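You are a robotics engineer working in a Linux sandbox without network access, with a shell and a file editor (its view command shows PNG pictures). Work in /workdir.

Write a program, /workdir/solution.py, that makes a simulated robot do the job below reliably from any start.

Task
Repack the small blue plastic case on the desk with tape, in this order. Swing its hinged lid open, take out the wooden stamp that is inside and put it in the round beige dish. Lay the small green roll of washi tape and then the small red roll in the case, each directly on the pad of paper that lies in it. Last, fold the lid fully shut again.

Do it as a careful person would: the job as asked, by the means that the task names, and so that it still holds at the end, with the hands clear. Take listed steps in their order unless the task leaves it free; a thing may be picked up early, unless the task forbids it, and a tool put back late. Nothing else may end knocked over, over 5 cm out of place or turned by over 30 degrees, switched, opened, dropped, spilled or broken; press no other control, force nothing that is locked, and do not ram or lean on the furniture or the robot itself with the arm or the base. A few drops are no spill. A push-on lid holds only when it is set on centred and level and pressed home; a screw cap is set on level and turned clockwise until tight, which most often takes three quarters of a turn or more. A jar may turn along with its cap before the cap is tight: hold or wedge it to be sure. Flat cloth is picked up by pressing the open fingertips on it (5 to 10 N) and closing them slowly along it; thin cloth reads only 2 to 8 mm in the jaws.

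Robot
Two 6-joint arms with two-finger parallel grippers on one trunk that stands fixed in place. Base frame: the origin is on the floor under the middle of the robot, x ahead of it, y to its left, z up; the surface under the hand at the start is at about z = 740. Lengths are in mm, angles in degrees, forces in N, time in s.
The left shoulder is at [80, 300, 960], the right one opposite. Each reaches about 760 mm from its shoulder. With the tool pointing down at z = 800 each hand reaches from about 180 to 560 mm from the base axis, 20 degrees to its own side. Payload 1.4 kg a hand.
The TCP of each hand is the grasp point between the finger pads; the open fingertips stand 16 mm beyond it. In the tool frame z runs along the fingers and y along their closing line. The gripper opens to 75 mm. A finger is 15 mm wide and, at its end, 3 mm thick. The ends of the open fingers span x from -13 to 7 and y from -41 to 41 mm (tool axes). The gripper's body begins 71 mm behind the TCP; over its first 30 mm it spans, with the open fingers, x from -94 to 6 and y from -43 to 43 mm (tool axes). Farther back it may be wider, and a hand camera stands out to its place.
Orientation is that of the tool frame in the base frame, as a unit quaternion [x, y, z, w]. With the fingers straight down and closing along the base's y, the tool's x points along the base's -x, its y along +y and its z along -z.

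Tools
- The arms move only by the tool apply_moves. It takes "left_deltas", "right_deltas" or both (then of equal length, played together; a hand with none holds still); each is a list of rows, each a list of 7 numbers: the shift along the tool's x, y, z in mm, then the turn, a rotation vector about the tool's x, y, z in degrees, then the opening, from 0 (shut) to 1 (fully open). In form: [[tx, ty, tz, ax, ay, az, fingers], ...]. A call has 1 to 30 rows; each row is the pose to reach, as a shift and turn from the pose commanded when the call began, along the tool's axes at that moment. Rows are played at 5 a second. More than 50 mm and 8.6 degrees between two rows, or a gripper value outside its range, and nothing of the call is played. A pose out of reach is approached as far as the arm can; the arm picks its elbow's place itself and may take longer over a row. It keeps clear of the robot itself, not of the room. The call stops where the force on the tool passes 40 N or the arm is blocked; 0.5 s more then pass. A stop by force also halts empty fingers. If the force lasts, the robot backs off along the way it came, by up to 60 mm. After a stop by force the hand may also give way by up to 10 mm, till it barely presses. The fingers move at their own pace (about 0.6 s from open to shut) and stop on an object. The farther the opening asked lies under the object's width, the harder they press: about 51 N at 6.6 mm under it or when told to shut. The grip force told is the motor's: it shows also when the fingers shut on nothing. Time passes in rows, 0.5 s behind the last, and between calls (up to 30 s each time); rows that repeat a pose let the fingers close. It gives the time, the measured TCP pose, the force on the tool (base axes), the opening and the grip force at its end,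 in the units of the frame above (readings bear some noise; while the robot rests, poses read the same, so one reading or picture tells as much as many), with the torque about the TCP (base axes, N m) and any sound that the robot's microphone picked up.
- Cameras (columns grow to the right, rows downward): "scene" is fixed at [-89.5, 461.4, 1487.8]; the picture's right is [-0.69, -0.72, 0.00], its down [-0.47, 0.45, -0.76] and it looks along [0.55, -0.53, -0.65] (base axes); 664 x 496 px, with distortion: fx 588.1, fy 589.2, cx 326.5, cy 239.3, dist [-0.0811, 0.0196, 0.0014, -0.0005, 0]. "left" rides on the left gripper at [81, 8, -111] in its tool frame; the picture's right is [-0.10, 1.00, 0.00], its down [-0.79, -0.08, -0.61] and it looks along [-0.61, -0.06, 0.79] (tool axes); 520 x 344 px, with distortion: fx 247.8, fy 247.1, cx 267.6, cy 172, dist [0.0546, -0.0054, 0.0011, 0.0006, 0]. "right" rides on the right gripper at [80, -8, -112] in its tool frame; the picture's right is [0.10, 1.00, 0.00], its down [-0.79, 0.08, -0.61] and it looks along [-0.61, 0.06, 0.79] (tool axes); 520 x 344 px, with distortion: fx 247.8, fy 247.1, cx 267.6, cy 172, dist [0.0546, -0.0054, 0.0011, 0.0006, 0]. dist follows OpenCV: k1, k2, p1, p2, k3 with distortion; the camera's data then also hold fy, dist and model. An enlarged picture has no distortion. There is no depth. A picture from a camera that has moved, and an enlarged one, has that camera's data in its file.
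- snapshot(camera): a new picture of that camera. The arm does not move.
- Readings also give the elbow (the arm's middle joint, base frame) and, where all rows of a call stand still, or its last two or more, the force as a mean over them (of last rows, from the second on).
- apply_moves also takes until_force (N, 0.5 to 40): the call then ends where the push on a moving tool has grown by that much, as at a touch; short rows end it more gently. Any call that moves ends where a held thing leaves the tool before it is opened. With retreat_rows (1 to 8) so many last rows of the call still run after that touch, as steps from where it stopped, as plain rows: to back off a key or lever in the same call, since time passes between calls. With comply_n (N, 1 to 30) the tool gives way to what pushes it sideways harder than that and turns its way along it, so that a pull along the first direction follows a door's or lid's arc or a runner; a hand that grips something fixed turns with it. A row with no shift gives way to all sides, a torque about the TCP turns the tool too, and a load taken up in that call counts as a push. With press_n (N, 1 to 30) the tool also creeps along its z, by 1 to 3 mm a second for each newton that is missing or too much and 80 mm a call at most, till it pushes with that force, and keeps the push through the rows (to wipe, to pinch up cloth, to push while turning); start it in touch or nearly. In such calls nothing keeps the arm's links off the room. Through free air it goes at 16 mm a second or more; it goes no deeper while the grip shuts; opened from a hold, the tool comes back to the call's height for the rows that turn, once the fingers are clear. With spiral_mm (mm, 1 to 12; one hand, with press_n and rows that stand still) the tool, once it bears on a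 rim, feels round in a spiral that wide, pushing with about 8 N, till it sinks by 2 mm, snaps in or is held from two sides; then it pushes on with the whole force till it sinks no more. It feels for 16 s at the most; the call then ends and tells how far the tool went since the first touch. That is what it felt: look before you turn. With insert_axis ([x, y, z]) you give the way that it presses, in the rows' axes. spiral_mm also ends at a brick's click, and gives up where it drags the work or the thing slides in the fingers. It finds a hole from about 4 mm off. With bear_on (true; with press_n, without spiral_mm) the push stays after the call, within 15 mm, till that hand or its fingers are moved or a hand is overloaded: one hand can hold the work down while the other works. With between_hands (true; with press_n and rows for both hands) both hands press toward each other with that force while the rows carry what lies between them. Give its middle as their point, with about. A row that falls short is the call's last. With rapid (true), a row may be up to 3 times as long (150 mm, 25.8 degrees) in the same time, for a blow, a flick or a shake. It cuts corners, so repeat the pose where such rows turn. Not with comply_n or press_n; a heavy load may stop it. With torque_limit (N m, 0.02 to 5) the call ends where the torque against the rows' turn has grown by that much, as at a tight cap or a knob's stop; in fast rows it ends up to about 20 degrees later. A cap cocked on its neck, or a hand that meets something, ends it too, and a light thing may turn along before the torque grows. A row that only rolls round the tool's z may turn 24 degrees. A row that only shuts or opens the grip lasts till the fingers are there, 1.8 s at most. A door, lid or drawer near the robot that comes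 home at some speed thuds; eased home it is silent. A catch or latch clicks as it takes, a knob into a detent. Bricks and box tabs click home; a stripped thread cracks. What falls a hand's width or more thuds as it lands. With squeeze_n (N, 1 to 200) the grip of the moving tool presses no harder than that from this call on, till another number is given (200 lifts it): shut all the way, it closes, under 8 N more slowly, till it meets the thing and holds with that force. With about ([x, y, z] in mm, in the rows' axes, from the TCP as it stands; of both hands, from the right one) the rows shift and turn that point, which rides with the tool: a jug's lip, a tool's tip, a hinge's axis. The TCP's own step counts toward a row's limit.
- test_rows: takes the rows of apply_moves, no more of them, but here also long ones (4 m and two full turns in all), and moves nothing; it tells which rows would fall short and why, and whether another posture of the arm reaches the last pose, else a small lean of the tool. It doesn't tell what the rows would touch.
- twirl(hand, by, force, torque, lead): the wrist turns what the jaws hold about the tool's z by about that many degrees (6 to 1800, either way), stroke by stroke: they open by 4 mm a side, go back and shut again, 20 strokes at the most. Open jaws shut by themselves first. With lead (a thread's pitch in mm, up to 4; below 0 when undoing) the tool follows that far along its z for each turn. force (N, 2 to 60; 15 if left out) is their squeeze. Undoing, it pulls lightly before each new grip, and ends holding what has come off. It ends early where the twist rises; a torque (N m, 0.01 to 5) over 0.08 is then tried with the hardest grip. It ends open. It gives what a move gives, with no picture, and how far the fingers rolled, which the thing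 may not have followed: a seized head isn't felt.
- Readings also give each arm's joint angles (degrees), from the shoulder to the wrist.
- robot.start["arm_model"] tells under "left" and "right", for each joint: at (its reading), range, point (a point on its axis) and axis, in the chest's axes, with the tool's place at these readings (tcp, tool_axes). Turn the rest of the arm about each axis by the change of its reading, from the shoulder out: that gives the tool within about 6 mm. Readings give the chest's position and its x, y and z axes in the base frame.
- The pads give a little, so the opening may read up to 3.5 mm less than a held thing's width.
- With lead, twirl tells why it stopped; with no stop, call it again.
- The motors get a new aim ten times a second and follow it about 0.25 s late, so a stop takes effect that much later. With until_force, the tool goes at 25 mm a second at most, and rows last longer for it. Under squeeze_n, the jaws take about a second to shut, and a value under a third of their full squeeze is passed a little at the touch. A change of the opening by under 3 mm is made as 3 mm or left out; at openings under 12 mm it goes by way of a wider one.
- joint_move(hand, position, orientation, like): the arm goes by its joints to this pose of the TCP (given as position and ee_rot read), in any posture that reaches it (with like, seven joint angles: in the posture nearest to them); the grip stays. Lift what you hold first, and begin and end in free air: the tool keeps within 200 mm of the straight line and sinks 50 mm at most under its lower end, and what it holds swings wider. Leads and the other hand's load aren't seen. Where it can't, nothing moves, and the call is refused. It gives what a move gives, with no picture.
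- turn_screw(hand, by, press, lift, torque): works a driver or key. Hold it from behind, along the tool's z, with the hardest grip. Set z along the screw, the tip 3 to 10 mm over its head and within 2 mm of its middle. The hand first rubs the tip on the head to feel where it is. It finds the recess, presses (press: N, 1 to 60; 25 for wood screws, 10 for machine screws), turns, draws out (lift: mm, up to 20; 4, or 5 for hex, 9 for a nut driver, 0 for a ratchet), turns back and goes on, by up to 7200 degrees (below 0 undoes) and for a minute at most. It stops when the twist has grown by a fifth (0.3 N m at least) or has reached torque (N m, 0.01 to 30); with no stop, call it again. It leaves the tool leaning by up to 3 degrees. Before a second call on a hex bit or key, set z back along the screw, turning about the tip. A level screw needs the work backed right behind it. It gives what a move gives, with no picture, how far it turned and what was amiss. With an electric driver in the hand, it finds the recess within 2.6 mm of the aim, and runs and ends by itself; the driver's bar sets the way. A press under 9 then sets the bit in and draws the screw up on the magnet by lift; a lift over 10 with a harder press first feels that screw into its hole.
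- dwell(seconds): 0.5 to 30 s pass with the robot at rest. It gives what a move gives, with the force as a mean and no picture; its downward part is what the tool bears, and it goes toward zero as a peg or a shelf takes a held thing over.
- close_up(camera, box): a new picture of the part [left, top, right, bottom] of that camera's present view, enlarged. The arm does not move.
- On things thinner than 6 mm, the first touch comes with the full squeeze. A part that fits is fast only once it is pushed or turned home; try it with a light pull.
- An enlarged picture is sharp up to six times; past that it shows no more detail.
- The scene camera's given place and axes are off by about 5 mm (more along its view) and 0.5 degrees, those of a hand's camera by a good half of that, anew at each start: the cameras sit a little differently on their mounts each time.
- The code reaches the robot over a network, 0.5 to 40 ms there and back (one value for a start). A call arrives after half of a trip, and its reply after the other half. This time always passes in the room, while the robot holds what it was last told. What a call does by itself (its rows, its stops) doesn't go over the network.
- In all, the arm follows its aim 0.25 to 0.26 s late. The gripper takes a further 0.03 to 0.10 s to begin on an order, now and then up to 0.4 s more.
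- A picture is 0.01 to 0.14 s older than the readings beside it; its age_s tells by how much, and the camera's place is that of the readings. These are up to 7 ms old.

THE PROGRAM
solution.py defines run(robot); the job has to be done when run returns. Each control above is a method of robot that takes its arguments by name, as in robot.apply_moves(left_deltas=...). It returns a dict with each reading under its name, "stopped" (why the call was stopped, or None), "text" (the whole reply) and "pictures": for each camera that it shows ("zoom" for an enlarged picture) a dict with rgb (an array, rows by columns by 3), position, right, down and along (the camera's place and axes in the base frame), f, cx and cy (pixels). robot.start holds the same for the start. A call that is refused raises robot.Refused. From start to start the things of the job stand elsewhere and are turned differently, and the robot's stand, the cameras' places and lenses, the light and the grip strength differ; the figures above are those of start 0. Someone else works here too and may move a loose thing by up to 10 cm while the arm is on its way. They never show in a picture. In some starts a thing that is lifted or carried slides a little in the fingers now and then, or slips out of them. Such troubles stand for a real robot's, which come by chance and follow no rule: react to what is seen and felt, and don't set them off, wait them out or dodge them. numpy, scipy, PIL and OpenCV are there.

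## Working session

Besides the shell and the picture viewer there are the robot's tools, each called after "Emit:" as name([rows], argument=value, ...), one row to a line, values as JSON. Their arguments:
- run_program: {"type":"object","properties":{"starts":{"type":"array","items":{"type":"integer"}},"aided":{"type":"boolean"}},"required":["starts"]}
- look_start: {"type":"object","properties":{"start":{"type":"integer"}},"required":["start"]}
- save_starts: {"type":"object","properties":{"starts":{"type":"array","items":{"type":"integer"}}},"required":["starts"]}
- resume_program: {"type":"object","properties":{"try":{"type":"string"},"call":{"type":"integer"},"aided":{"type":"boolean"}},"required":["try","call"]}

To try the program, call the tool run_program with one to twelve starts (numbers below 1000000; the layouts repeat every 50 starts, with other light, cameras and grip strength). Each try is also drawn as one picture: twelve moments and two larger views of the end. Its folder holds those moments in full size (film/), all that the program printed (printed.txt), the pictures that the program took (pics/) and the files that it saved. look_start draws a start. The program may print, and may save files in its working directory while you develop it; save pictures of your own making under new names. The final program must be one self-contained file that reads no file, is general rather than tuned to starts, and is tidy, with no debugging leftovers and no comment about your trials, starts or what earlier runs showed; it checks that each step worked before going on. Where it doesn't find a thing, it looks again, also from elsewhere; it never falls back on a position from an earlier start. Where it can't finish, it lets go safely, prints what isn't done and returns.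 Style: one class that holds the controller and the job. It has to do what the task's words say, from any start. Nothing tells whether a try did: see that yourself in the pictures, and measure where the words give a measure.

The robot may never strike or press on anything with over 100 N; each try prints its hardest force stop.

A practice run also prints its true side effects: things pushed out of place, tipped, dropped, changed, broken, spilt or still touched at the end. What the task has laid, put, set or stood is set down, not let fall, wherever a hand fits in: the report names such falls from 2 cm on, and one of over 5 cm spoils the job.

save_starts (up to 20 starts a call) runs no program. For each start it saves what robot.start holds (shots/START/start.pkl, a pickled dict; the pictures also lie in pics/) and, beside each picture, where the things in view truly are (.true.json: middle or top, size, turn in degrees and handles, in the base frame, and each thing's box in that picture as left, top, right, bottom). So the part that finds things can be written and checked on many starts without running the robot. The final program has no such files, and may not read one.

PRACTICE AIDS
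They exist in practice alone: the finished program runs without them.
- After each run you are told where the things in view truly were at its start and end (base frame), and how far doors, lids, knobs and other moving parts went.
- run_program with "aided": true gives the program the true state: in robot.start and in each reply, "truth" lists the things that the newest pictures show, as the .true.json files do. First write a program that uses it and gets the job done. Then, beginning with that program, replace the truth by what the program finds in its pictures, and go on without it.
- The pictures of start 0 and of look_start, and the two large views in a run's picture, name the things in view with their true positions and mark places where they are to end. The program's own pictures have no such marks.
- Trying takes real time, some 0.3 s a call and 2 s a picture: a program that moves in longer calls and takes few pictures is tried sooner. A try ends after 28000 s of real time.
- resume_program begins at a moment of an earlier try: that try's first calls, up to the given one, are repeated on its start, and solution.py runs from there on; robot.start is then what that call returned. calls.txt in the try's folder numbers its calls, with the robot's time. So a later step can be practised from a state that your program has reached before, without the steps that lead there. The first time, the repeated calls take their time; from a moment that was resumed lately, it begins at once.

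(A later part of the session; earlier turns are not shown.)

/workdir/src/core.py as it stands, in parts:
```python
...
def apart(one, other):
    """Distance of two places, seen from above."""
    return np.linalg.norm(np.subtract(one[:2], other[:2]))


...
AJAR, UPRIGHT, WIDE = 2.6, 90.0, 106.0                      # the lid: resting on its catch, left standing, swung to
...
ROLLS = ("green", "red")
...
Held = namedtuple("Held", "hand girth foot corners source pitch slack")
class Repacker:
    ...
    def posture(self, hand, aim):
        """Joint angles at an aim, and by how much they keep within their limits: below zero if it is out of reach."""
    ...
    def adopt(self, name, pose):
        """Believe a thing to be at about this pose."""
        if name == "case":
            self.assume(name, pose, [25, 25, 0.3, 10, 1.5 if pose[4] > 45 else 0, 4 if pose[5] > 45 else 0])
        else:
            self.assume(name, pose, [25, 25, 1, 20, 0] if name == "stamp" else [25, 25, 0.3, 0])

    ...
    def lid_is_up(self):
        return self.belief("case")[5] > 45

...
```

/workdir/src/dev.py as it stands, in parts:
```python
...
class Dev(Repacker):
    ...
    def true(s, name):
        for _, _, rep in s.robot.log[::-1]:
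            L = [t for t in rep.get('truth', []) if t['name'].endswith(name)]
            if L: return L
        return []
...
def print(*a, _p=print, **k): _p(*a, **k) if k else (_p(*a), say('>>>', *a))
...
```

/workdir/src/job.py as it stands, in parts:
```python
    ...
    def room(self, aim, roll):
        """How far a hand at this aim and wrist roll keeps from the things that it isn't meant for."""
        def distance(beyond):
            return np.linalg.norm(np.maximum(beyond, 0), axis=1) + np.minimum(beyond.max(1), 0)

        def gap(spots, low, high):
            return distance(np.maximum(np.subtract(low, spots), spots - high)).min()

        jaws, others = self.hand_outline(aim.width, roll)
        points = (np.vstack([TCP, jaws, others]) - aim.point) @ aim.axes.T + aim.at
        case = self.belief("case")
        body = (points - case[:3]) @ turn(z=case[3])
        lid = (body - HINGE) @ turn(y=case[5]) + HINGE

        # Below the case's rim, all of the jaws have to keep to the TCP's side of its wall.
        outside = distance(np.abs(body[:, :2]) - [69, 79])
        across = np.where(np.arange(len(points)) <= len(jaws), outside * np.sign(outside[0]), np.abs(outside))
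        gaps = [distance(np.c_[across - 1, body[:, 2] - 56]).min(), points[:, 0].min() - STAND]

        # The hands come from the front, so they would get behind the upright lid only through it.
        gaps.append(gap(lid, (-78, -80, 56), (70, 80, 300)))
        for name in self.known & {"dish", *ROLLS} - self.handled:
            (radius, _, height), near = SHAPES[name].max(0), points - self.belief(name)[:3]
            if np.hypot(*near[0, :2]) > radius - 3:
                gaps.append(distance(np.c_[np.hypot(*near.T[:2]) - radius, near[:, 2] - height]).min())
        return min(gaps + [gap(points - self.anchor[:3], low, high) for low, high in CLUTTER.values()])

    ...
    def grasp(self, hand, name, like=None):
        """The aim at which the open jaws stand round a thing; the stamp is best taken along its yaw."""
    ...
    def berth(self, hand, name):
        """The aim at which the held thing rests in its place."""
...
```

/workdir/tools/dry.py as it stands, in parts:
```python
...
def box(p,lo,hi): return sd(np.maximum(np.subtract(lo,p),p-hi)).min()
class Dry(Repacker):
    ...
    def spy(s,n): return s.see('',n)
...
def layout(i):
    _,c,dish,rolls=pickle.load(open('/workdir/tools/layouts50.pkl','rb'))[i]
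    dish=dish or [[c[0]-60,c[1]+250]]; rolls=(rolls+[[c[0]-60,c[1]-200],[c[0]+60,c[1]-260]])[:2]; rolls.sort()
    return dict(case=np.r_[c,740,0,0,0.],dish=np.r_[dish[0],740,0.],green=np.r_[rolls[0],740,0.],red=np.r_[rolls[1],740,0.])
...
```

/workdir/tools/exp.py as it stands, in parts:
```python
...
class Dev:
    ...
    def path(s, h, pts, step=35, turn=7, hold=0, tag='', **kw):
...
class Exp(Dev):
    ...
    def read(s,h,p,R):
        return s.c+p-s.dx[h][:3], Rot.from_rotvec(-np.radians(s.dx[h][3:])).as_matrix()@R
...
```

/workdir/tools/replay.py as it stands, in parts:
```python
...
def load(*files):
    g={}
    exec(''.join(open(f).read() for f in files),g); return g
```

```bash
cd /workdir && sed -n 420,835p src/core.py; cat src/dev.py; cat src/tail.py; cat tools/mk.sh tools/mkfinal.sh
```

```text
        return name in self.known and self.ground(name, self.belief(name)) > DESK

    def rests(self, name):
        """The ways in which a thing may rest, as poses at the base's origin."""
        if name == "stamp":
            ways = [(0, 0)]
            if name in self.handled:
                ways = [*product((0, 90), (0, 3)), *product((0, 90, 180, -90), (1, 2))]
            return [np.array([0, 0, level, *way]) for level in (DESK, DESK + PAD) for way in ways]
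        if name != "case":
            return [np.array([0, 0, DESK, 0])]
        yaw, _, lid = self.belief("case")[3:]
        return [np.array([0, 0, DESK, yaw, tilt, lid]) for tilt in self.tilts]

    @staticmethod
    def regress(residual, value, prior, information, scale, sigma, rounds):
        """Robust Gauss-Newton fit against a Gaussian prior; also gives the information gained."""
        miss = residual(value)
        slopes = np.array([(residual(value + 0.01 * unit) - miss) / 0.01 for unit in np.eye(len(value))]).T
        begin = value
        for _ in range(rounds):
            weights = 1 / (1 + ((miss + slopes @ (value - begin)) / scale) ** 2) / sigma ** 2
            gained = slopes.T @ (slopes * weights[:, None])
            pull = information @ (prior - begin) - slopes.T @ (weights * miss)
            value = begin + np.linalg.solve(information + gained, pull)
        return value, gained

    # ------------------------------------------------------------------------------------------------------ the cameras

    @staticmethod
    def told_place(picture):
        """A camera's position and axes as the robot tells them."""
        axes = Rotation.from_matrix(np.array([picture["right"], picture["down"], picture["along"]]).T).as_matrix()
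        return np.array(picture["position"], float), axes

    def camera(self, name, picture, state):
        """Lens, position and axes of a camera, with the errors that the state holds."""
        errors = state[self.slots[name]]
        if name == "scene":
            origin, axes = self.told_place(picture)
            return picture, origin + errors[:3], turn(*errors[3:]) @ axes
        tcp, spin, _ = self.chain(name, self.true_joints(name, state))
        origin, axes = self.mount[name]
        return picture, tcp + spin @ (origin + errors[6:9]), spin @ turn(*errors[9:]) @ axes

    @staticmethod
    def project(camera, points):
        lens, origin, axes = camera
        local = (points - origin) @ axes
        x, y = local[:, :2].T / np.maximum(local[:, 2], 5)
        k1, k2, p1, p2 = lens.get("dist", np.zeros(5))[:4]
        r = np.minimum(x * x + y * y, 3)
        gain = 1 + k1 * r + k2 * r * r
        return np.c_[lens["f"] * (x * gain + 2 * p1 * x * y + p2 * (r + 2 * x * x)) + lens["cx"],
                     lens.get("fy", lens["f"]) * (y * gain + p1 * (r + 2 * y * y) + 2 * p2 * x * y) + lens["cy"]]

    def region(self, camera, corners):
        """The pixels that a convex solid covers."""
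        inside = np.zeros(camera[0]["rgb"].shape[:2], np.uint8)
        if (corners.mean(0) - camera[1]) @ camera[2][:, 2] > 10:
            outline = self.project(camera, corners).clip(-2000, 2000).astype(np.int32)
            cv2.fillConvexPoly(inside, cv2.convexHull(outline), 1)
        return inside > 0

    def find_mount(self, hand):
        """Place the hand's camera in the tool frame by the outline of the open fingertips."""
        picture = self.robot.start["pictures"][hand]
        tcp, spin, _ = self.chain(hand, self.joints[hand])
        origin, axes = self.told_place(picture)
        origin, axes = spin.T @ (origin - tcp), spin.T @ axes
        dark = -gaussian_filter(picture["rgb"].max(2) / 255, 0.7)
        points, along, sense = [], [], []
        for side in (1, -1):
            rim = np.array([[6.3, 5.2, 0], [5.9, 2.7, 16], [5.9, 0, 16], [-5.3, 0, 16], [-22.3, 0, -4]])
            rim[:, 1] = side * (rim[:, 1] + self.now[hand + "_width"] / 2)
            for i, count in enumerate((8, 2, 5, 10)):
                for part in np.linspace(0.15, 0.85, count) if count > 2 else (0.35, 0.65):
                    points.append(rim[i] + (rim[i + 1] - rim[i]) * part)
                    along.append(rim[i + 1] - rim[i])
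                    sense.append(-side)
        points, along, shift = np.array(points), np.array(along), np.zeros(3)

        def shown(offset, spots=points):
            return self.project((picture, origin + offset, axes), spots)

        def residual(offset):
            return ((shown(offset) - found) * normals).sum(1)[good]

        for reach in (16, 12, 8, 4, 2):
            tangent = shown(shift, points + 0.01 * along) - shown(shift)
            normals = tangent[:, ::-1] * [1, -1] * (np.array(sense) / np.linalg.norm(tangent, axis=1))[:, None]
            found, good = self.find_edges(dark, shown(shift), normals, reach, 0.08)
            shift, _ = self.regress(residual, shift, np.zeros(3), np.eye(3) * (reach / 16) ** 2, reach / 4, 1.0, 6)
        self.mount[hand], self.told_mount[hand] = (origin + shift, axes), origin

    def snap(self, name):
        """A new picture. An arm's errors are the less certain the farther it has moved since its last one."""
        picture = self.robot.snapshot(camera=name)["pictures"][name]
        if name != "scene":
            origin, axes = self.told_place(picture)
            spin = axes @ self.mount[name][1].T
            self.joints[name] = self.solve(name, origin - spin @ self.told_mount[name], spin, self.joints[name])
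            travel = np.abs(self.joints[name] - self.seen_at.get(name, self.joints[name]))
            self.doubt(name, 0.08 + 0.008 * travel + 0.002 * travel.max())
            self.seen_at[name] = self.joints[name].copy()
        return picture

    @staticmethod
    def colours(picture):
        """Maps in which each thing's edges stand out and masks of its colour, taking the desk for white."""
        image = gaussian_filter(picture["rgb"].astype(np.float32), (0.7, 0.7, 0))
        top, low = image.max(2), image.min(2)
        pale = (top > 0.7 * np.percentile(top, 90)) & (top - low < 0.25 * top) & (top < 252)
        image /= np.median(image[pale] if pale.sum() > 200 else image.reshape(-1, 3), 0) + 1e-3
        r, g, b = np.moveaxis(image, 2, 0)
        hue, rich, value = np.moveaxis(cv2.cvtColor(image, cv2.COLOR_RGB2HSV), 2, 0)
        masks = {name: (np.abs((hue - middle + 180) % 360 - 180) < span) & (rich > least) & (rich <= most)
                 & (value > 0.22) for name, (middle, span, least, most) in HUES.items()}
        masks["bare"] = (rich < 0.14) & (value > 0.62)
        maps = {"case": b - r, "red": r - g, "green": g - (r + b) / 2, "dish": r - b, "stamp": r - b,
                "light": (r + g + b) / 3, "hue": hue, "hand": ((rich < 0.3) & (value < 0.52)).astype(np.float32),
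                "bulk": gaussian_filter(binary_fill_holes(masks["case"]).astype(np.float32), 1)}
        return maps, masks

    def view(self, name, picture):
        """A camera and the colour masks of its picture, less what only looks alike and what is in the jaws."""
        camera, masks = self.camera(name, picture, self.state), self.colours(picture)[1]
        if "case" in self.known:
            pad = masks["green"] & self.region(camera, self.on_case(BODY))
            masks["green"], masks["bare"] = masks["green"] & ~pad, masks["bare"] | pad
        if "dish" in self.known and "stamp" in self.handled:
            masks["stamp"] &= ~self.region(camera, self.belief("dish")[:3] + 1.1 * SHAPES["dish"])
        if self.held and self.holds(self.held.hand):
            at, axes = self.where(self.held.hand, TCP)
            free = ~self.region(camera, at + 1.3 * self.held.corners @ axes.T)
            masks = {key: mask & free for key, mask in masks.items()}
        return camera, masks

    def patch(self, camera, corners):
        """The pixels of the last picture that show a convex patch and aren't hidden by the hand."""
        inside = self.region(self.camera(camera, self.picture, self.state), corners)
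        return inside & (self.colours(self.picture)[0]["hand"] == 0)

    # -------------------------------------------------------------------------------------------- finding by the colour

    @staticmethod
    def glare(camera, body):
        """The faces of the case's body that are seen at so flat an angle that they may mirror the desk."""
        for face in FACES:
            normal, ray = body[face].mean(0) - body.mean(0), camera[1] - body[face].mean(0)
            if 0 < normal @ ray < 0.36 * np.linalg.norm(normal) * np.linalg.norm(ray):
                yield face

    def agreement(self, name, view, state):
        """How well a thing's outline at this state covers its colour in a view: about 1 at best."""
        rim, solid, hollow, glossy, rubber = range(1, 6)
        camera, masks = view
        parts, pose = self.solids(name, state)[:2], state[self.slots[name]]
        if (np.vstack(parts).mean(0) - camera[1]) @ camera[2][:, 2] < 30:
            return 0.0
        hulls = [cv2.convexHull(self.project(camera, part).clip(-2000, 2000).astype(np.float32))[:, 0]
                 for part in parts]
        corners = np.vstack(hulls)
        area = max(map(cv2.contourArea, hulls if name == "case" else [cv2.convexHull(corners)])) + 1
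        band = int(2 + 0.12 * np.sqrt(area))
        low = np.maximum(corners.min(0) - band, 0).astype(int)
        high = np.minimum(corners.max(0) + band + 1, masks[name].shape[::-1]).astype(int)
        if (high <= low).any():
            return 0.0

        zones, window = np.zeros((high - low)[::-1], np.uint8), np.s_[low[1]:high[1], low[0]:high[0]]
        hulls = [np.round((hull - low) * 8).astype(np.int32) for hull in hulls]
        cv2.polylines(zones, hulls, True, rim, 2 * band, shift=3)
        for hull in hulls:
            cv2.fillConvexPoly(zones, hull, solid, shift=3)
        patches = [(CORE + pose[:3], hollow)] if name in ROLLS else []
        if name == "stamp":
            wood, sole = (part.mean(0) for part in parts)
            patches = [(parts[0], solid), (parts[1], rubber)][::1 if (sole - wood) @ (camera[1] - sole) > 0 else -1]
        elif name == "case":
            patches = [(parts[1][face], glossy) for face in self.glare(camera, parts[1])]
            patches += [(self.on_case(MOUTH, pose), hollow)] if pose[5] > 45 else []
        for patch, zone in patches:
            patch = np.round((self.project(camera, patch).clip(-2000, 2000) - low) * 8).astype(np.int32)
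            cv2.fillConvexPoly(zones, cv2.convexHull(patch), zone, shift=3)

        own, bare, blue, red = (np.bincount(zones[masks[key][window]], minlength=6)
                                for key in (name, "bare", "case", "sole"))
        every = np.bincount(zones.ravel(), minlength=6)
        right, wrong = own[solid] + own[glossy] + red[rubber], bare[solid] + own[rubber]
        hidden = max(area - right - wrong - every[hollow], 0)
        cover = (right - own[rim] - 0.5 * wrong) / (right + wrong + 0.5 * hidden + 1)
        return cover * min(1.0, 2.5 * (bare[rim] + blue[rim]) / (every[rim] + 1)) if cover > 0 else cover

    def spots(self, name, view, level):
        """Where the larger patches of a thing's colour lie on the open desk, were they at this height."""
        (lens, origin, axes), masks = view
        joined = cv2.morphologyEx(masks[name].astype(np.uint8), cv2.MORPH_CLOSE, np.ones((5, 5), np.uint8))
        _, _, stats, middles = cv2.connectedComponentsWithStats(joined)
        size, found = np.ptp(BODY if name == "case" else SHAPES[name], axis=0).prod() ** (2 / 3), []
        near, far = (240, 700) if self.anchor is None else self.anchor[0] + [-150, 180]
        for area, (u, v) in zip(stats[1:, cv2.CC_STAT_AREA], middles[1:]):
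            ray = axes @ [(u - lens["cx"]) / lens["f"], (v - lens["cy"]) / lens["f"], 1]
            depth = (level - origin[2]) / min(ray[2], -1e-3)
            spot = origin + ray * depth
            if near < spot[0] < far and abs(spot[1]) < 560 and 0.1 < area * (depth / lens["f"]) ** 2 / size < 6:
                found.append((area, spot))
        return [spot for _, spot in sorted(found, key=lambda pair: -pair[0])[:4]]

    def polish(self, name, views, pose):
        """Shift and turn a pose by ever smaller steps till it agrees best with the views."""
        steps = np.diag({"case": [24, 24, 0, 12, 0, 0], "stamp": [10, 10, 0, 24, 0]}.get(name, [12, 12, 0, 0]))
        state = self.state.copy()

        def worth(trial):
            state[self.slots[name]] = trial
            each = [self.agreement(name, view, state) for view in views]
            return sum(max(part, 0.2 * part) for part in each), max(each)

        best = worth(pose)
        for scale in (1, 0.5, 0.25, 0.12):
            shifts = [sign * scale * step for step in steps if step.any() for sign in (1, -1)]
            for _ in range(6):
                gain, shift = max(((worth(pose + shift), shift) for shift in shifts), key=lambda pair: pair[0])
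                if gain <= best:
                    break
                best, pose = gain, pose + shift
        return *best, pose

    def search(self, name, views):
        """The pose in which a thing agrees best with the views, and its agreement with the best of them."""
        guesses = [self.belief(name)] if name in self.known else []
        for rest in self.rests(name):
            state = self.state.copy()
            state[self.slots[name]] = rest
            middle = np.vstack(self.solids(name, state)[:2]).mean(0)
            guesses += [rest + np.pad((spot - middle)[:2], (0, len(rest) - 2))
                        for view in views for spot in self.spots(name, view, middle[2])]
        found, most = (None, 0.0), -np.inf
        for index, guess in enumerate(guesses):
            total, best, pose = self.polish(name, views, guess)
            total -= 0.05 * (index > 0)
            if total > most and (name == "case" or abs(self.ground(name, pose) - pose[2]) < 8):
                found, most = (pose, best), total
        return found

    def spy(self, name):
        """Find a thing roughly with all the cameras as they stand."""
        pose, score = self.search(name, [self.view(camera, self.snap(camera)) for camera in ("scene", *HANDS)])
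        if score > 0.35:
            self.adopt(name, pose)
        return score > 0.35

    # ----------------------------------------------------------------------------------------- measuring by the outline

    @staticmethod
    def find_edges(image, pixels, normals, reach, contrast):
        """Along each normal, the place where the image falls most steeply, and whether it falls enough."""
        steps = np.arange(-reach - 2, reach + 2.1, 0.5)
        line = pixels[:, None] + normals[:, None] * steps[None, :, None]
        values = map_coordinates(image, [line[..., 1], line[..., 0]], order=1, mode="nearest")
        fall, steps = values[:, :-4] - values[:, 4:], steps[2:-2]
        best = np.argmax(fall * np.exp(-0.5 * (steps / reach) ** 2), 1).clip(1, len(steps) - 2)
        a, b, c = (fall[np.arange(len(best)), best + i] for i in (-1, 0, 1))
        found = pixels + normals * (steps[best] + 0.25 * np.clip((a - c) / (a - 2 * b + c - 1e-9), -2, 2))[:, None]
        inside = (found > 3).all(1) & (found < np.array(image.shape[::-1]) - 4).all(1)
        return found, (b > contrast) & inside

    def silhouette(self, camera, solid, covers):
        """Points on the outline of a convex solid, as mixes of its corners, with their pixels and normals.

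        Left out are those that lie deeper than its margin within one of the covering solids.
        """
        lens, origin, axes = camera

        def flat(points):
            local = (points - origin) @ axes
            return (lens["f"] * local[:, :2] / np.maximum(local[:, 2:], 5)).astype(np.float32)

        if ((solid - origin) @ axes[:, 2]).min() < 10:
            return np.zeros((0, len(solid))), np.zeros((0, 2)), np.zeros((0, 2))
        corners, unit = flat(solid), np.eye(len(solid))
        ring = cv2.convexHull(corners, returnPoints=False).ravel()
        mix, along, owed = [], [], 0.0
        for i, j in zip(ring, np.roll(ring, -1)):
            length = min(600.0, np.linalg.norm(corners[i] - corners[j]))
            count, owed = divmod(owed + length / 4, 1)
            for part in (np.arange(count) + 0.5) / max(count, 1):
                if length < 20 or min(part, 1 - part) * length > 3:
                    mix.append(unit[i] * (1 - part) + unit[j] * part)
                    along.append(solid[j] - solid[i])
        mix, along = np.reshape(mix, (-1, len(solid))), np.reshape(along, (-1, 3))
        pixels, spots = self.project(camera, mix @ solid), flat(mix @ solid)
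        tangent = self.project(camera, mix @ solid + 0.01 * along) - pixels
        normals = tangent[:, ::-1] * [1, -1] / (np.linalg.norm(tangent, axis=1)[:, None] + 1e-12)
        free = (pixels > 0).all(1) & (pixels < lens["rgb"].shape[1::-1]).all(1)
        for cover, margin in covers:
            hull = cv2.convexHull(flat(cover))
            for i in np.flatnonzero(free):
                free[i] = cv2.pointPolygonTest(hull, spots[i].tolist(), True) < margin
        return mix[free], pixels[free], normals[free]

    def match(self, name, picture, maps, thing, state, reach):
        """Pair outline points of a thing with edges within reach in the picture."""
        camera, solids = self.camera(name, picture, state), self.solids(thing, state)
        image, whole = maps["bulk" if thing == "case" and reach > 10 else thing], slice(None)
        outlines = [(0, whole, [], 1)]
        if thing == "case":
            lid, body, tab, label = solids
            outlines = [(0, whole, [(body, 1), (tab, -1)], 1), (1, whole, [(lid, -1.5), (tab, -1)], 1)]
            outlines += [(1, face, [], -1) for face in self.glare(camera, body)]
            front = np.cross(label[1] - label[0], label[2] - label[0])
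            if reach <= 6 and front @ (camera[1] - label[0]) > 30 * np.linalg.norm(front):
                outlines.append((3, whole, [], -1))
        own, case = (np.linalg.norm(state[self.slots[key]][:3] - camera[1]) for key in (thing, "case"))
        pairs = []
        for part, corners, covers, sign in outlines:
            mix, pixels, normals = self.silhouette(camera, solids[part][corners], covers)
            if len(mix):
                found, good = self.find_edges(sign * image, pixels, normals, reach, 0.06)
                hand, light, blue = (map_coordinates(maps[key], (found + 3 * normals).T[::-1], order=1, mode="nearest")
                                     for key in ("hand", "light", "case"))
                good &= hand < 0.3 if thing == "stamp" else light > (0.3 if thing in ROLLS else 0.45)
                if thing not in ("case", "stamp") and case < own + 50:
                    good &= blue < 0.15
                pairs.append((part, mix[good] @ np.eye(len(solids[part]))[corners], found[good], normals[good]))
        return pairs

    def track(self, name, picture, maps, thing, guess, widest):
        """Fit a thing's outline to a picture's edges, at first to those this wide off, and with it the arm's errors.

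        Gives the fit's merit, the number of outline points that lie on an edge, the new state and its covariance.
        """
        state = self.state.copy()
        state[self.slots[thing]] = guess
        used = np.r_[self.slots[name], self.slots[thing]]
        prior = self.cover[np.ix_(used, used)]
        information = np.linalg.inv(prior)

        def residual(values):
            trial = state.copy()
            trial[used] = values
            camera, solids = self.camera(name, picture, trial), self.solids(thing, trial)
            return np.concatenate([((self.project(camera, mix @ solids[part]) - found) * normals).sum(1)
                                   for part, mix, found, normals in pairs])

        for reach in REACHES[REACHES.index(widest):]:
            pairs = self.match(name, picture, maps, thing, state, reach)
            if sum(len(pair[1]) for pair in pairs) < 8:
                return -np.inf, 0, self.state, self.cover
            state[used], gained = self.regress(residual, state[used], self.state[used], information,
                                               reach / 4, 1.5 + reach / 4, 5)
        hits, change = np.exp(-0.5 * residual(state[used]) ** 2).sum(), state[used] - self.state[used]
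        gain = self.cover[:, used] @ information
        cover = self.cover - gain @ (prior - np.linalg.inv(information + gained)) @ gain.T
        return hits - 0.5 * change @ information @ change, hits, self.state + gain @ change, (cover + cover.T) / 2

    def fits(self, camera, name, pose):
        """Fits of a thing to the last picture: from where it is believed to be, and afresh from about this pose."""
        maps, before = self.colours(self.picture)[0], (self.state.copy(), self.cover.copy(), set(self.known))
        widths, fits = (26, 14, 6) if name == "case" else (14, 6), []
        if name in self.known:
            self.doubt(name, [1.0, 1.0, 0, 0.5])
            fits += [self.track(camera, self.picture, maps, name, *start)
                     for start in product((self.belief(name), pose), widths)]
        self.adopt(name, pose)
        starts = [(pose, widest) for widest in widths]
        if name == "case":
            starts += [(pose + sign * 12 * unit, 26) for unit in np.eye(6)[:2] for sign in (1, -1)]
        for start in starts:
            merit, *rest = self.track(camera, self.picture, maps, name, *start)
            fits.append((merit - 6 - 0.05 * abs(merit), *rest))
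        self.state, self.cover, self.known = before
        return fits

    def see(self, camera, name):
        """Measure a thing in a new picture, wherever it shows in it. False if it doesn't show well."""
        def agreement():
            return self.agreement(name, self.view(camera, self.picture), self.state)

        self.picture = self.snap(camera)
        pose, score = self.search(name, [self.view(camera, self.picture)])
        if pose is None or score < 0.3 and name != "case":
            return False
        if name == "stamp" and (np.abs(pose - self.belief(name))[3:] > [45, 0.5]).any():
            self.known.discard(name)
        before, fits = (self.state.copy(), self.cover.copy()), self.fits(camera, name, pose)
        if name == "case" and not self.lid_is_up():
            # A lid that is down is either caught or ajar: fit the other of the two as well.
            pose[5] = self.state[self.slots[name][5]] = AJAR if pose[5] < AJAR / 2 else 0
            fits += [(merit - 3, *rest) for merit, *rest in self.fits(camera, name, pose)]
        _, hits, self.state, self.cover = max(fits, key=lambda fit: fit[0])
        if hits >= (60 if name == "case" else 12) * (1 if agreement() > 0.4 else 2):
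            self.known.add(name)
            return True
        self.state, self.cover = before
        return name != "case" and name in self.known and agreement() > 0.6

    def see_in_case(self, camera, name):
        """Find a roll on the pad in the last picture, by its coloured top round a pale core."""
        camera, colour = self.camera(camera, self.picture, self.state), self.colours(self.picture)[0][name]
        spots = self.on_case(block(np.arange(-46, 47, 2), np.arange(-56, 57, 2), (PAD,)))
        ring = np.array([turn(z=angle)[:, 0] for angle in range(0, 360, 15)])
        far = ring[ring @ (spots.mean(0) - camera[1]) > 0]

        def sample(points):
            pixels = self.project(camera, (spots[:, None] + points).reshape(-1, 3))
            return map_coordinates(colour, pixels.T[::-1], order=1).reshape(len(spots), -1)

        top = sample(20.5 * ring + [0, 0, 15])
        core = sample(np.vstack([15.7 * ring + [0, 0, 15], 15 * far + [0, 0, 12]]))
        contrast = np.percentile(top, 20, axis=1) - np.percentile(np.abs(core), 80, axis=1)
        self.known.discard(name)
        if contrast.max() > 0.05:
            self.assume(name, [*spots[np.argmax(contrast)], 0], [2, 2, 0, 0])
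        return name in self.known

import copy as _cp, pickle as _pk, os as _os, traceback as _tb
np.set_printoptions(precision=1, suppress=True, linewidth=220)
class Spy:
    def __init__(s, robot): s.r = robot; s.start = robot.start; s.Refused = getattr(robot, 'Refused', Exception); s.log = [('start', {}, robot.start)]; s.n = 0; s.truth = robot.start.get('truth', [])
    def __getattr__(s, name):
        f = getattr(s.r, name)
        def g(**kw):
            s.n += 1; rep = f(**kw); s.log.append((name, kw, rep))
            return rep
        return g
PEEK = False
def FITS(s): return ' '.join(s.merits)
def say(*a): print(*a, file=open('out.txt', 'a'))
TRUE = dict(case='project case', dish='sorting dish', green='washi tape', red='washi tape', stamp='rubber stamp')
class Dev(Repacker):
    def __init__(s, robot): s.pairs = []; s.events = []; s.depth = 0; super().__init__(Spy(robot))
    def true(s, name):
        for _, _, rep in s.robot.log[::-1]:
            L = [t for t in rep.get('truth', []) if t['name'].endswith(name)]
            if L: return L
        return []
    def truth(s, name):
        b = s.belief(name)
        if name == 'case':
            t = s.true('case lid')
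            if not t: return ''
            t = t[0]; return f"dpiv {s.on_case(HINGE) - t['pivot']} dtab {s.on_case([-76, 0, 58], lid=True) - t['handles'][0]} lid {t['now']}"
        T = sorted(s.true(TRUE[name]), key=lambda t: np.linalg.norm(b[:2] - t['centre'][:2]))
        return f"d {b[:3] - [*T[0]['centre'][:2], T[0]['foot_top_z'][0]]} yaw {T[0]['yaw']} tilt {T[0]['tilt']}" if T else ''
    def play(s, rows, **o):
        ok = super().play(rows, **o); r = s.now
        extra = [l for l in r['text'].split('\n') if not l.split(':')[0].startswith(('left', 'right', 'chest', 't', 'stops so')) or l.startswith('the ')]
        for h in rows[0]:
            g = '' if s.goal[h] is None else s.where(h, np.zeros(3))[0] - s.chain(h, s.goal[h])[0]
            defl = np.linalg.norm(s.chain(h, s.sent[h])[0] - s.chain(h, s.joints[h])[0])
            say(f"  #{s.robot.n} {r['t']} {h[0]} tcp", s.where(h, TCP)[0], 'err', g, f'defl {defl:.0f} F', r[h + '_force'], 'w', r[h + '_width'], r[h + '_grip_force'], *([] if ok else ['STOP']), *['!!' + e for e in extra])
        return ok
    def snap(s, name): s.picture = super().snap(name); return s.picture
    def track(s, *a): r = super().track(*a); s.merits.append(f'{r[0]:.0f}/{r[1]:.0f}'); return r
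    def search(s, *a): s.found = super().search(*a); return s.found
    def see(s, cam, name):
        s.merits = []; ok = super().see(cam, name); p = s.picture; sc = 1.5
        im = cv2.resize(p['rgb'][:, :, ::-1], None, fx=sc, fy=sc, interpolation=cv2.INTER_CUBIC); c = s.camera(cam, p, s.state)
        for so in s.solids(name, s.state):
            for a in s.silhouette(c, so, [])[1]: cv2.circle(im, tuple(((a + .5) * sc).astype(int)), 1, (255, 0, 255), -1)
        for q in s.match(cam, p, s.colours(p)[0], name, s.state, 2):
            for a in q[2]: cv2.circle(im, tuple(((a + .5) * sc).astype(int)), 1, (0, 255, 255), -1)
        cv2.imwrite(f'v{s.robot.n:03d}_{cam}_{name}.jpg', im)
        say(f'#{s.robot.n} see {cam[0]} {name}', 'ok' if ok else 'FAIL', f'{s.found[1]:.2f}>{s.agreement(name, s.view(cam, p), s.state):.2f} [{FITS(s)}]', s.belief(name), s.truth(name))
        return ok
    def spy(s, name):
        ok = super().spy(name); say(f'#{s.robot.n} spy {name}', 'ok' if ok else 'FAIL', f'{s.found[1]:.2f}', s.belief(name), s.truth(name)); return ok
    def see_in_case(s, cam, name):
        ok = super().see_in_case(cam, name); say(f'#{s.robot.n} in_case {name}', 'ok' if ok else 'FAIL', s.belief(name), 'off berth', s.belief(name)[:2] - s.place_on_pad(name)[:2], s.truth(name)); return ok
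    def peek(s, tag):
        s.robot.snapshot(camera='scene'); s.robot.snapshot(camera='left') if not s.true_now('case lid') else None
        t = s.true('case lid')[0]; p = np.array(t['pivot']); v = np.array(t['handles'][0]) - p
        say(f"  PEEK {tag} piv {p} tilt+lid {np.degrees(np.arctan2(v[2], -v[0])):.0f} lid {t['now']}")
    def true_now(s, name): return [t for t in s.robot.log[-1][2].get('truth', []) if t['name'].endswith(name)]
    def carry_case(s, stages):
        if not PEEK: return super().carry_case(stages)
        for st in stages: super().carry_case([st]); s.peek(np.array(st[0]))
    def save(s): _pk.dump(s.robot.log, open('log.pkl', 'wb')); _pk.dump(s.events, open('events.pkl', 'wb'))
def print(*a, _p=print, **k): _p(*a, **k) if k else (_p(*a), say('>>>', *a))
def _traced(name):
    def f(s, *a, **k):
        say('==', name, *[x for x in a if isinstance(x, (str, int, float))]); return getattr(Repacker, name)(s, *a, **k)
    return f
for _n in 'stand_case pry lay_case raise_lid lower_lid press_lid pick put turn_stamp stow withdraw sight shut_lid back_off'.split():
    if hasattr(Repacker, _n): setattr(Dev, _n, _traced(_n))
def _logged(name):
    inner = getattr(Dev, name)
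    def f(s, *a, **k):
        if not s.depth: s.events.append((name, a, k, s.robot.n, _cp.deepcopy((s.joints, s.sent, s.width))))
        s.depth += 1
        try: return inner(s, *a, **k)
        finally: s.depth -= 1
    return f
for _n in 'see spy adopt doubt see_in_case'.split(): setattr(Dev, _n, _logged(_n))
def run(robot):
    d = Dev(robot)
    try: d.run()
    except Exception: say(_tb.format_exc()[-700:])
    finally: d.save()


def run(robot):
    Repacker(robot).run()
#!/bin/bash
cd /workdir; cat src/core.py src/job.py src/dev.py > solution.py; python -c "import solution"
#!/bin/bash
cd /workdir; cat src/core.py src/job.py src/tail.py > solution.py; python -c "import solution"
```

```bash
cd /workdir && cat tools/dry.py && cat tools/dry2.py && cat tools/audit.py | head -80
```

```text
"""Kinematic dry run: perfect arm, perfect vision. Reports aims missed by the joint limits and close passes."""
import sys,pickle; sys.path.insert(0,'/workdir/tools')
from replay import load
import numpy as np
np.set_printoptions(precision=0,suppress=True,linewidth=200)
g=load('/workdir/src/core.py','/workdir/src/job.py'); globals().update({k:v for k,v in g.items() if not k.startswith('__')})
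class R:
    class Refused(Exception): pass
    def __init__(s,i): s.start=pickle.load(open(f'/workdir/shots/{i}/start.pkl','rb'))
def sd(b): return np.linalg.norm(np.maximum(b,0),axis=1)+np.minimum(b.max(1),0)
def box(p,lo,hi): return sd(np.maximum(np.subtract(lo,p),p-hi)).min()
class Dry(Repacker):
    def __init__(s,i,truth,rng=None,moved=None):
        s.truth=truth; s.notes={}; s.phase=['']; s.moved=moved or {}
        super().__init__(R(i)); s.now=dict(s.now)
        if rng is not None:
            for h in HANDS: s.state[s.slots[h][:6]]=rng.normal(0,1.5,6)
    def find_mount(s,h): pass
    def note(s,key,v):
        k=(s.phase[-1],key)
        if v<s.notes.get(k,1e9): s.notes[k]=v
    def true_joints(s,h,state): return s.joints[h]+state[s.slots[h][:6]]
    def command(s,h,a): return a-s.state[s.slots[h][:6]]
    def reach(s,h,tcp,axes,a):
        r=super().reach(h,tcp,axes,a); at,sp,_=s.chain(h,r)
        s.note('miss',-np.linalg.norm(at-tcp)); s.note('lean',-np.linalg.norm(turn_between(sp,axes))); s.note('jump',-np.abs(r-a).max()); return r
    def play(s,rows,**o):
        for row in rows:
            for h,(a,w) in row.items():
                old=s.joints[h]; s.sent[h]=a.copy()
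                for part in (0.33,0.67,1):
                    s.joints[h]=old+(a-old)*part; s.check(h,w)
                s.now[h+'_width']=s.girth if w==0 and getattr(s,'girth',0) else w
                s.now[h+'_force']=[0,0,20]
        s.now['text']='click'; return True
    def check(s,h,w):
        if s.anchor is None: return
        at,ax=s.where(h,TCP); w=w or getattr(s,'girth',0)
        P=np.vstack(s.hand_outline(w,s.true_joints(h,s.state)[5]))@ax.T+at
        c=s.belief('case'); ph=s.phase[-1].split()[0] if s.phase[-1] else ''
        s.note('desk',P[:,2].min()-DESK+4); s.note('stand',P[:,0].min()-STAND)
        for n,(lo,hi) in CLUTTER.items(): s.note(n,box(P-s.anchor[:3],lo,hi))
        if ph in('stow','park','withdraw','look_in'):
            B=(P-c[:3])@turn(z=c[3]); Lp=(B-HINGE)@turn(y=c[5])+HINGE
            if s.lid_is_up(): s.note('lid',box(Lp,(-78,-80,52),(70,80,64))+4)
            s.note('wall',sd(np.c_[np.abs(sd(np.abs(B[:,:2])-[69,79]))-1,B[:,2]-56]).min())
        if not(s.phase[-1]=='stow stamp'):
            D=P-s.truth['dish'][:3]; s.note('dish',sd(np.c_[np.hypot(*D.T[:2])-48,D[:,2]-36]).min())
        for r in ROLLS:
            if s.phase[-1]!='stow '+r and r not in s.handled:
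                D=P-s.truth[r][:3]; s.note(r,sd(np.c_[np.hypot(*D.T[:2])-24,D[:,2]-15]).min())
    def see(s,cam,n):
        if n=='case':
            if n not in s.known: s.adopt(n,s.truth[n])
        else:
            if n=='stamp' and n not in s.handled: s.truth[n]=np.r_[s.on_case([41,0,PAD]),0,0]
            s.adopt(n,s.truth[n])
        return True
    def spy(s,n): return s.see('',n)
    def is_still_there(s,h,n):
        if n in s.moved: s.truth[n]=s.moved.pop(n)
        return super().is_still_there(h,n)
    def look_in(s,h):
        s.travel(h, Aim(s.on_case([-55, 25 * SIDE[h], 135]), facing(s.belief('case')[3] - 25 * SIDE[h], 14))); return s.lid_is_up()
    def grip(s,h,w,**o):
        s.girth=(36 if s.phase[-1]=='stow stamp' else 47) if w==0 else 0
        if w==0 and s.phase[-1]=='stow stamp': s.girth=np.ptp(np.vstack(s.solids('stamp',s.state))@s.where(h)[1][:,1])
        super().grip(h,w,**o)
    def pry(s,*a): super().pry(*a); s.adopt_lid(AJAR)
    def press_lid(s,h): super().press_lid(h); s.adopt_lid(0)
    def is_stowed(s,h,n):
        if n=='stamp': s.sight(h,'dish')
        else: s.look_in(h); s.truth[n]=np.r_[s.place_on_pad(n),0]; s.see('',n)
        return True
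    def attempt(s,w,step):
        for k in range(3):
            try: step(); return True
            except RuntimeError as e:
                if 'no longer' not in str(e): s.notes[(w,str(e))]=-99; return False
                s.back_off()
def phased(n):
    f=getattr(Dry,n)
    def w(s,*a,**k):
        s.phase.append(n+(' '+a[1] if n=='stow' else ''))
        try: return f(s,*a,**k)
        finally: s.phase.pop()
    setattr(Dry,n,w)
for n in 'survey stand_case pry lay_case raise_lid lower_lid press_lid park stow withdraw'.split(): phased(n)
g['print']=lambda *a:None
LIM=dict(miss=-2,lean=-3,jump=-22,lid=8,wall=3,desk=2)
def show(tag,d):
    bad=[f'{p}:{k} {v:.0f}' for (p,k),v in d.notes.items() if v<LIM.get(k,4) and not (k=='stand' and p in('survey','raise_lid','lower_lid','')) and (p,k)!=('survey','basket')]
    if bad: print(tag,' | '.join(bad),flush=True)
def layout(i):
    _,c,dish,rolls=pickle.load(open('/workdir/tools/layouts50.pkl','rb'))[i]
    dish=dish or [[c[0]-60,c[1]+250]]; rolls=(rolls+[[c[0]-60,c[1]-200],[c[0]+60,c[1]-260]])[:2]; rolls.sort()
    return dict(case=np.r_[c,740,0,0,0.],dish=np.r_[dish[0],740,0.],green=np.r_[rolls[0],740,0.],red=np.r_[rolls[1],740,0.])
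if __name__=='__main__':
    for i in eval(sys.argv[1]):
        T=layout(i); d=Dry(i,T,np.random.default_rng(i)); d.run(); show(f"{i} {T['case'][:2]}",d)
import sys; sys.path.insert(0,'/workdir/tools')
from dry import *
def trial(seed,verbose=False):
    rng=np.random.default_rng(seed); i=seed%50; T=layout(i); name=rng.choice(['green','red','red','dish'])
    c=T['case'].copy(); c[0]=np.clip(480,c[0]-30,c[0]-5)-3; rad=48 if name=='dish' else 24
    while True:
        a=rng.uniform(0,6.283); p=T[name]+np.r_[np.cos(a),np.sin(a),0,0]*rng.uniform(50,100)
        if p[0]<T['case'][0]-138+rad or box(np.array([[*(p[:2]-c[:2]),0]]),(-70,-80,-9),(72,80,9))<rad+8: continue
        if name=='dish' and p[1]-c[1]>355-rad and p[0]-T['case'][0]>-12-rad: continue
        if p[0]-T['case'][0]>160-rad: continue
        if all(apart(p,T[o])>56 for o in ROLLS if o!=name): break
    d=Dry(i,T,rng,{name:p}); d.anchor=T['case'].copy(); d.adopt('case',[*c[:5],90])
    for n in('dish',*ROLLS): d.spy(n)
    for h in HANDS: d.park(h)
    d.notes={}; d.handled|={'green'} if name=='red' else set()
    d.attempt(name,lambda:d.stow('left','stamp') if name=='dish' else d.stow('right',name))
    show(f"{seed} {T['case'][:2]} {name} at {p[:2]-c[:2]}",d)
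    return d
if __name__=='__main__':
    for seed in eval(sys.argv[1]): trial(seed)
"""Per dev run: setbacks, large free-air errors, weak looks, lid drift while up, number of pries."""
import sys,re,glob,numpy as np
for f in sorted(glob.glob(f'/workdir/runs/{sys.argv[1]}*/out.txt')):
    sec='';out=[];pries=0;lids=[];worst={}
    for l in open(f):
        if l.startswith('=='): sec=l.split()[1]; pries+=sec=='pry'
        m=re.match(r'  #(\d+) \S+ (\w) tcp \[(.*?)\] err \[(.*?)\] defl (\d+)',l)
        if m:
            e=np.array(m[4].split(),float)
            if np.linalg.norm(e)>11 and int(m[5])<25: out.append(f"#{m[1]}{m[2]} {sec} err{np.round(e).astype(int).tolist()}")
        if 'STOP' in l: out.append(l.split()[0]+' STOP')
        m=re.match(r'#(\d+) see (\w) (\w+) (\w+) (\S+)>(\S+)',l)
        if m and (m[4]=='FAIL' or float(m[6])<0.42): out.append(f'#{m[1]} {sec} see {m[3]} {m[4]} {m[6]}')
        m=re.search(r'lid ([-0-9.]+)$',l)
        if m and float(m[1])>60: lids.append(float(m[1]))
        if l.startswith('>>> Trying'): out.append(l.split(':')[-1].strip()[:40] if 'held thing' not in l else 'slip')
    print(f.split('/')[-2],f'pries {pries} lid {min(lids or [0]):.0f}-{max(lids or [0]):.0f}','; '.join(out)[:400])
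```

```bash
cd /workdir && cat > /tmp/rooms.py <<'EOF'
import sys; sys.path.insert(0,'/workdir/tools')
from dry import *
import dry
src=open('/workdir/src/job.py').read().replace("(70, 80, 300)","(70, 80, 300 if self.lid_is_up() else 60)")
open('/tmp/job_b.py','w').write(src)
g2=load('/workdir/src/core.py','/tmp/job_b.py')
Dry.room=g2['Repacker'].room
def rf(d,hand,plan,lid):
    st=d.state.copy(); d.state[d.slots['case'][5]]=lid
    try:
        a=plan(); return d.room(a,d.posture(hand,a)[0][5])
    except RuntimeError: return -11
    finally: d.state=st
res={'dish':[], 'roll':[]}
for seed in range(0,600):
    rng=np.random.default_rng(seed); i=seed%50; T=layout(i); name=rng.choice(['green','red','dish'])
    c=T['case'].copy(); c[0]=np.clip(480,c[0]-30,c[0]-5)-3; rad=48 if name=='dish' else 24
    while True:
        a=rng.uniform(0,6.283); p=T[name]+np.r_[np.cos(a),np.sin(a),0,0]*rng.uniform(50,100)*(seed>=150)
        if seed<150: break
        if p[0]<T['case'][0]-138+rad or box(np.array([[*(p[:2]-c[:2]),0]]),(-70,-80,-9),(72,80,9))<rad+8: continue
        if name=='dish' and p[1]-c[1]>355-rad and p[0]-T['case'][0]>-12-rad: continue
        if p[0]-T['case'][0]>160-rad: continue
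        if all(apart(p,T[o])>56 for o in ROLLS if o!=name): break
    T[name]=p
    d=Dry(i,T,rng); d.anchor=T['case'].copy(); d.adopt('case',[*c[:5],90])
    for n in('dish',*ROLLS): d.spy(n)
    d.handled|={'green'} if name=='red' else set()
    if name=='dish':
        d.held=Held('left',31,np.array([0,0,0.]),None,None,42,10); hand='left'; plan=lambda:d.berth('left','stamp')
    else: hand='right'; plan=lambda:d.grasp('right',name)
    up=rf(d,hand,plan,90)
    if up<9: print(seed,name,T['case'][:2],p[:2]-c[:2],f'up {up:.0f} down {rf(d,hand,plan,AJAR):.0f}',flush=True)
EOF
time python /tmp/rooms.py
```

```text
98 red [510.  20.] [ 139. -136.] up -2 down 19
166 dish [460. -30.] [ 65. 267.] up -12 down -12
167 dish [460. -30.] [ 25. 242.] up 8 down 8
169 dish [510.  20.] [ 26. 265.] up 6 down 6
176 green [460. -30.] [  97. -108.] up -3 down -2
206 red [510. -30.] [ 149. -118.] up -11 down 11
225 dish [460.  20.] [-18. 295.] up -3 down -3
239 dish [460.  70.] [ 16. 266.] up 1 down 1
245 dish [410.  20.] [-58. 359.] up 6 down 6
287 dish [410.  70.] [ 68. 243.] up 6 down 6
307 dish [460. -30.] [-35. 304.] up 7 down 7
329 dish [460.  20.] [ 16. 248.] up 5 down 5
343 green [460.  20.] [ 102. -114.] up -0 down 3
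347 dish [460.  70.] [-11. 297.] up -8 down -8
393 dish [460.  20.] [ 19. 298.] up -11 down -11
396 red [460. -30.] [ 128. -120.] up -11 down 7
417 green [460. -30.] [115. -85.] up -11 down -1
419 dish [510.  20.] [ 42. 243.] up 8 down 8
448 dish [510.  20.] [ 57. 271.] up -10 down -10
449 dish [460.  70.] [ 67. 270.] up -11 down -11
484 dish [460.  70.] [ 88. 255.] up -1 down -1
491 red [460.  20.] [120. -96.] up -11 down 1
572 red [460.  20.] [ 130. -151.] up 4 down 10
593 dish [460.  20.] [105. 137.] up 3 down 12
595 dish [410.  20.] [ 16. 284.] up -11 down -11
real	0m40.828s
user	0m40.300s
sys	0m0.438s
```

View /workdir/start0/pics/000_scene.png

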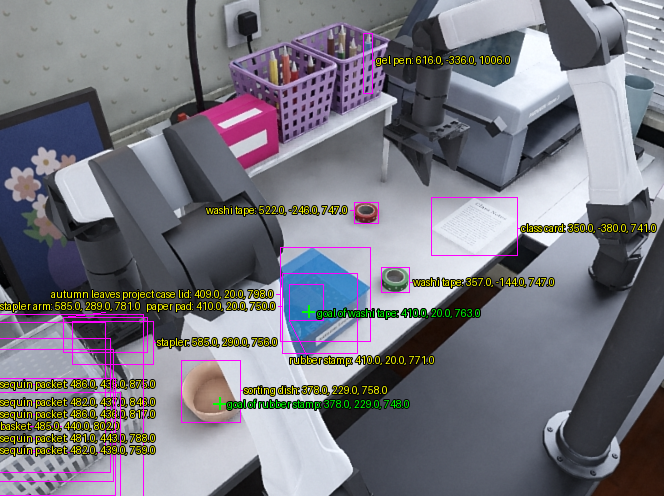

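```bash
cd /workdir && python - <<'EOF'
import json,glob
for i in (0,1,2,3):
    seen={}
    for f in glob.glob(f'shots/{i}/pics/*.true.json'):
        d=json.load(open(f))
        L=d if isinstance(d,list) else d.get('things',d)
        for t in L: seen[(t['name'],tuple(t.get('centre',[0])[:2]))]=t
    print('start',i)
    for k,t in seen.items(): print('  ',t['name'],t.get('centre'),t.get('size'),t.get('yaw'))
    if i==1: break
EOF
```

```text
start 0
   autumn leaves project case lid [409.0, 20.0, 798.0] None None
   rubber stamp [410.0, 20.0, 771.0] [50.0, 36.0, 30.0] -180.0
   sorting dish [378.0, 229.0, 758.0] [96.0, 94.0, 36.0] -152.0
   washi tape [357.0, -144.0, 747.0] [48.0, 48.0, 15.0] 161.0
   paper pad [410.0, 20.0, 750.0] [130.0, 110.0, 12.0] -90.0
   washi tape [522.0, -246.0, 747.0] [48.0, 48.0, 15.0] 97.0
   sequin packet [486.0, 435.0, 875.0] [118.0, 168.0, 29.0] 179.0
   sequin packet [482.0, 437.0, 846.0] [118.0, 168.0, 29.0] 180.0
   class card [350.0, -380.0, 741.0] [105.0, 148.0, 2.0] -180.0
   sequin packet [486.0, 436.0, 817.0] [118.0, 168.0, 29.0] 178.0
   basket [485.0, 440.0, 802.0] [230.0, 170.0, 125.0] -90.0
   sequin packet [481.0, 443.0, 788.0] [118.0, 168.0, 29.0] -179.0
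   sequin packet [482.0, 439.0, 759.0] [118.0, 168.0, 29.0] -178.0
   stapler arm [585.0, 289.0, 781.0] None None
   stapler [585.0, 290.0, 756.0] [150.0, 38.0, 32.0] -100.0
   gel pen [616.0, -336.0, 1006.0] [13.0, 13.0, 122.0] -177.0
start 1
   autumn leaves project case lid [459.0, 20.0, 798.0] None None
   rubber stamp [460.0, 20.0, 771.0] [50.0, 36.0, 30.0] -180.0
   sorting dish [430.0, 244.0, 758.0] [96.0, 94.0, 36.0] -64.0
   washi tape [390.0, -263.0, 747.0] [48.0, 48.0, 15.0] -9.0
   paper pad [460.0, 20.0, 750.0] [130.0, 110.0, 12.0] -90.0
   washi tape [535.0, -223.0, 747.0] [48.0, 48.0, 15.0] 105.0
   class card [400.0, -380.0, 741.0] [105.0, 148.0, 2.0] -180.0
   sequin packet [536.0, 435.0, 875.0] [118.0, 168.0, 29.0] 179.0
   sequin packet [532.0, 437.0, 846.0] [118.0, 168.0, 29.0] 180.0
   sequin packet [536.0, 436.0, 817.0] [118.0, 168.0, 29.0] 178.0
   basket [535.0, 440.0, 802.0] [230.0, 170.0, 125.0] -90.0
   sequin packet [531.0, 443.0, 788.0] [118.0, 168.0, 29.0] -179.0
   sequin packet [532.0, 439.0, 759.0] [118.0, 168.0, 29.0] -178.0
   stapler arm [635.0, 289.0, 781.0] None None
   stapler [635.0, 290.0, 756.0] [150.0, 38.0, 32.0] -100.0
   coloured pencil [648.0, 164.0, 910.0] [8.0, 7.0, 165.0] -176.0
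```

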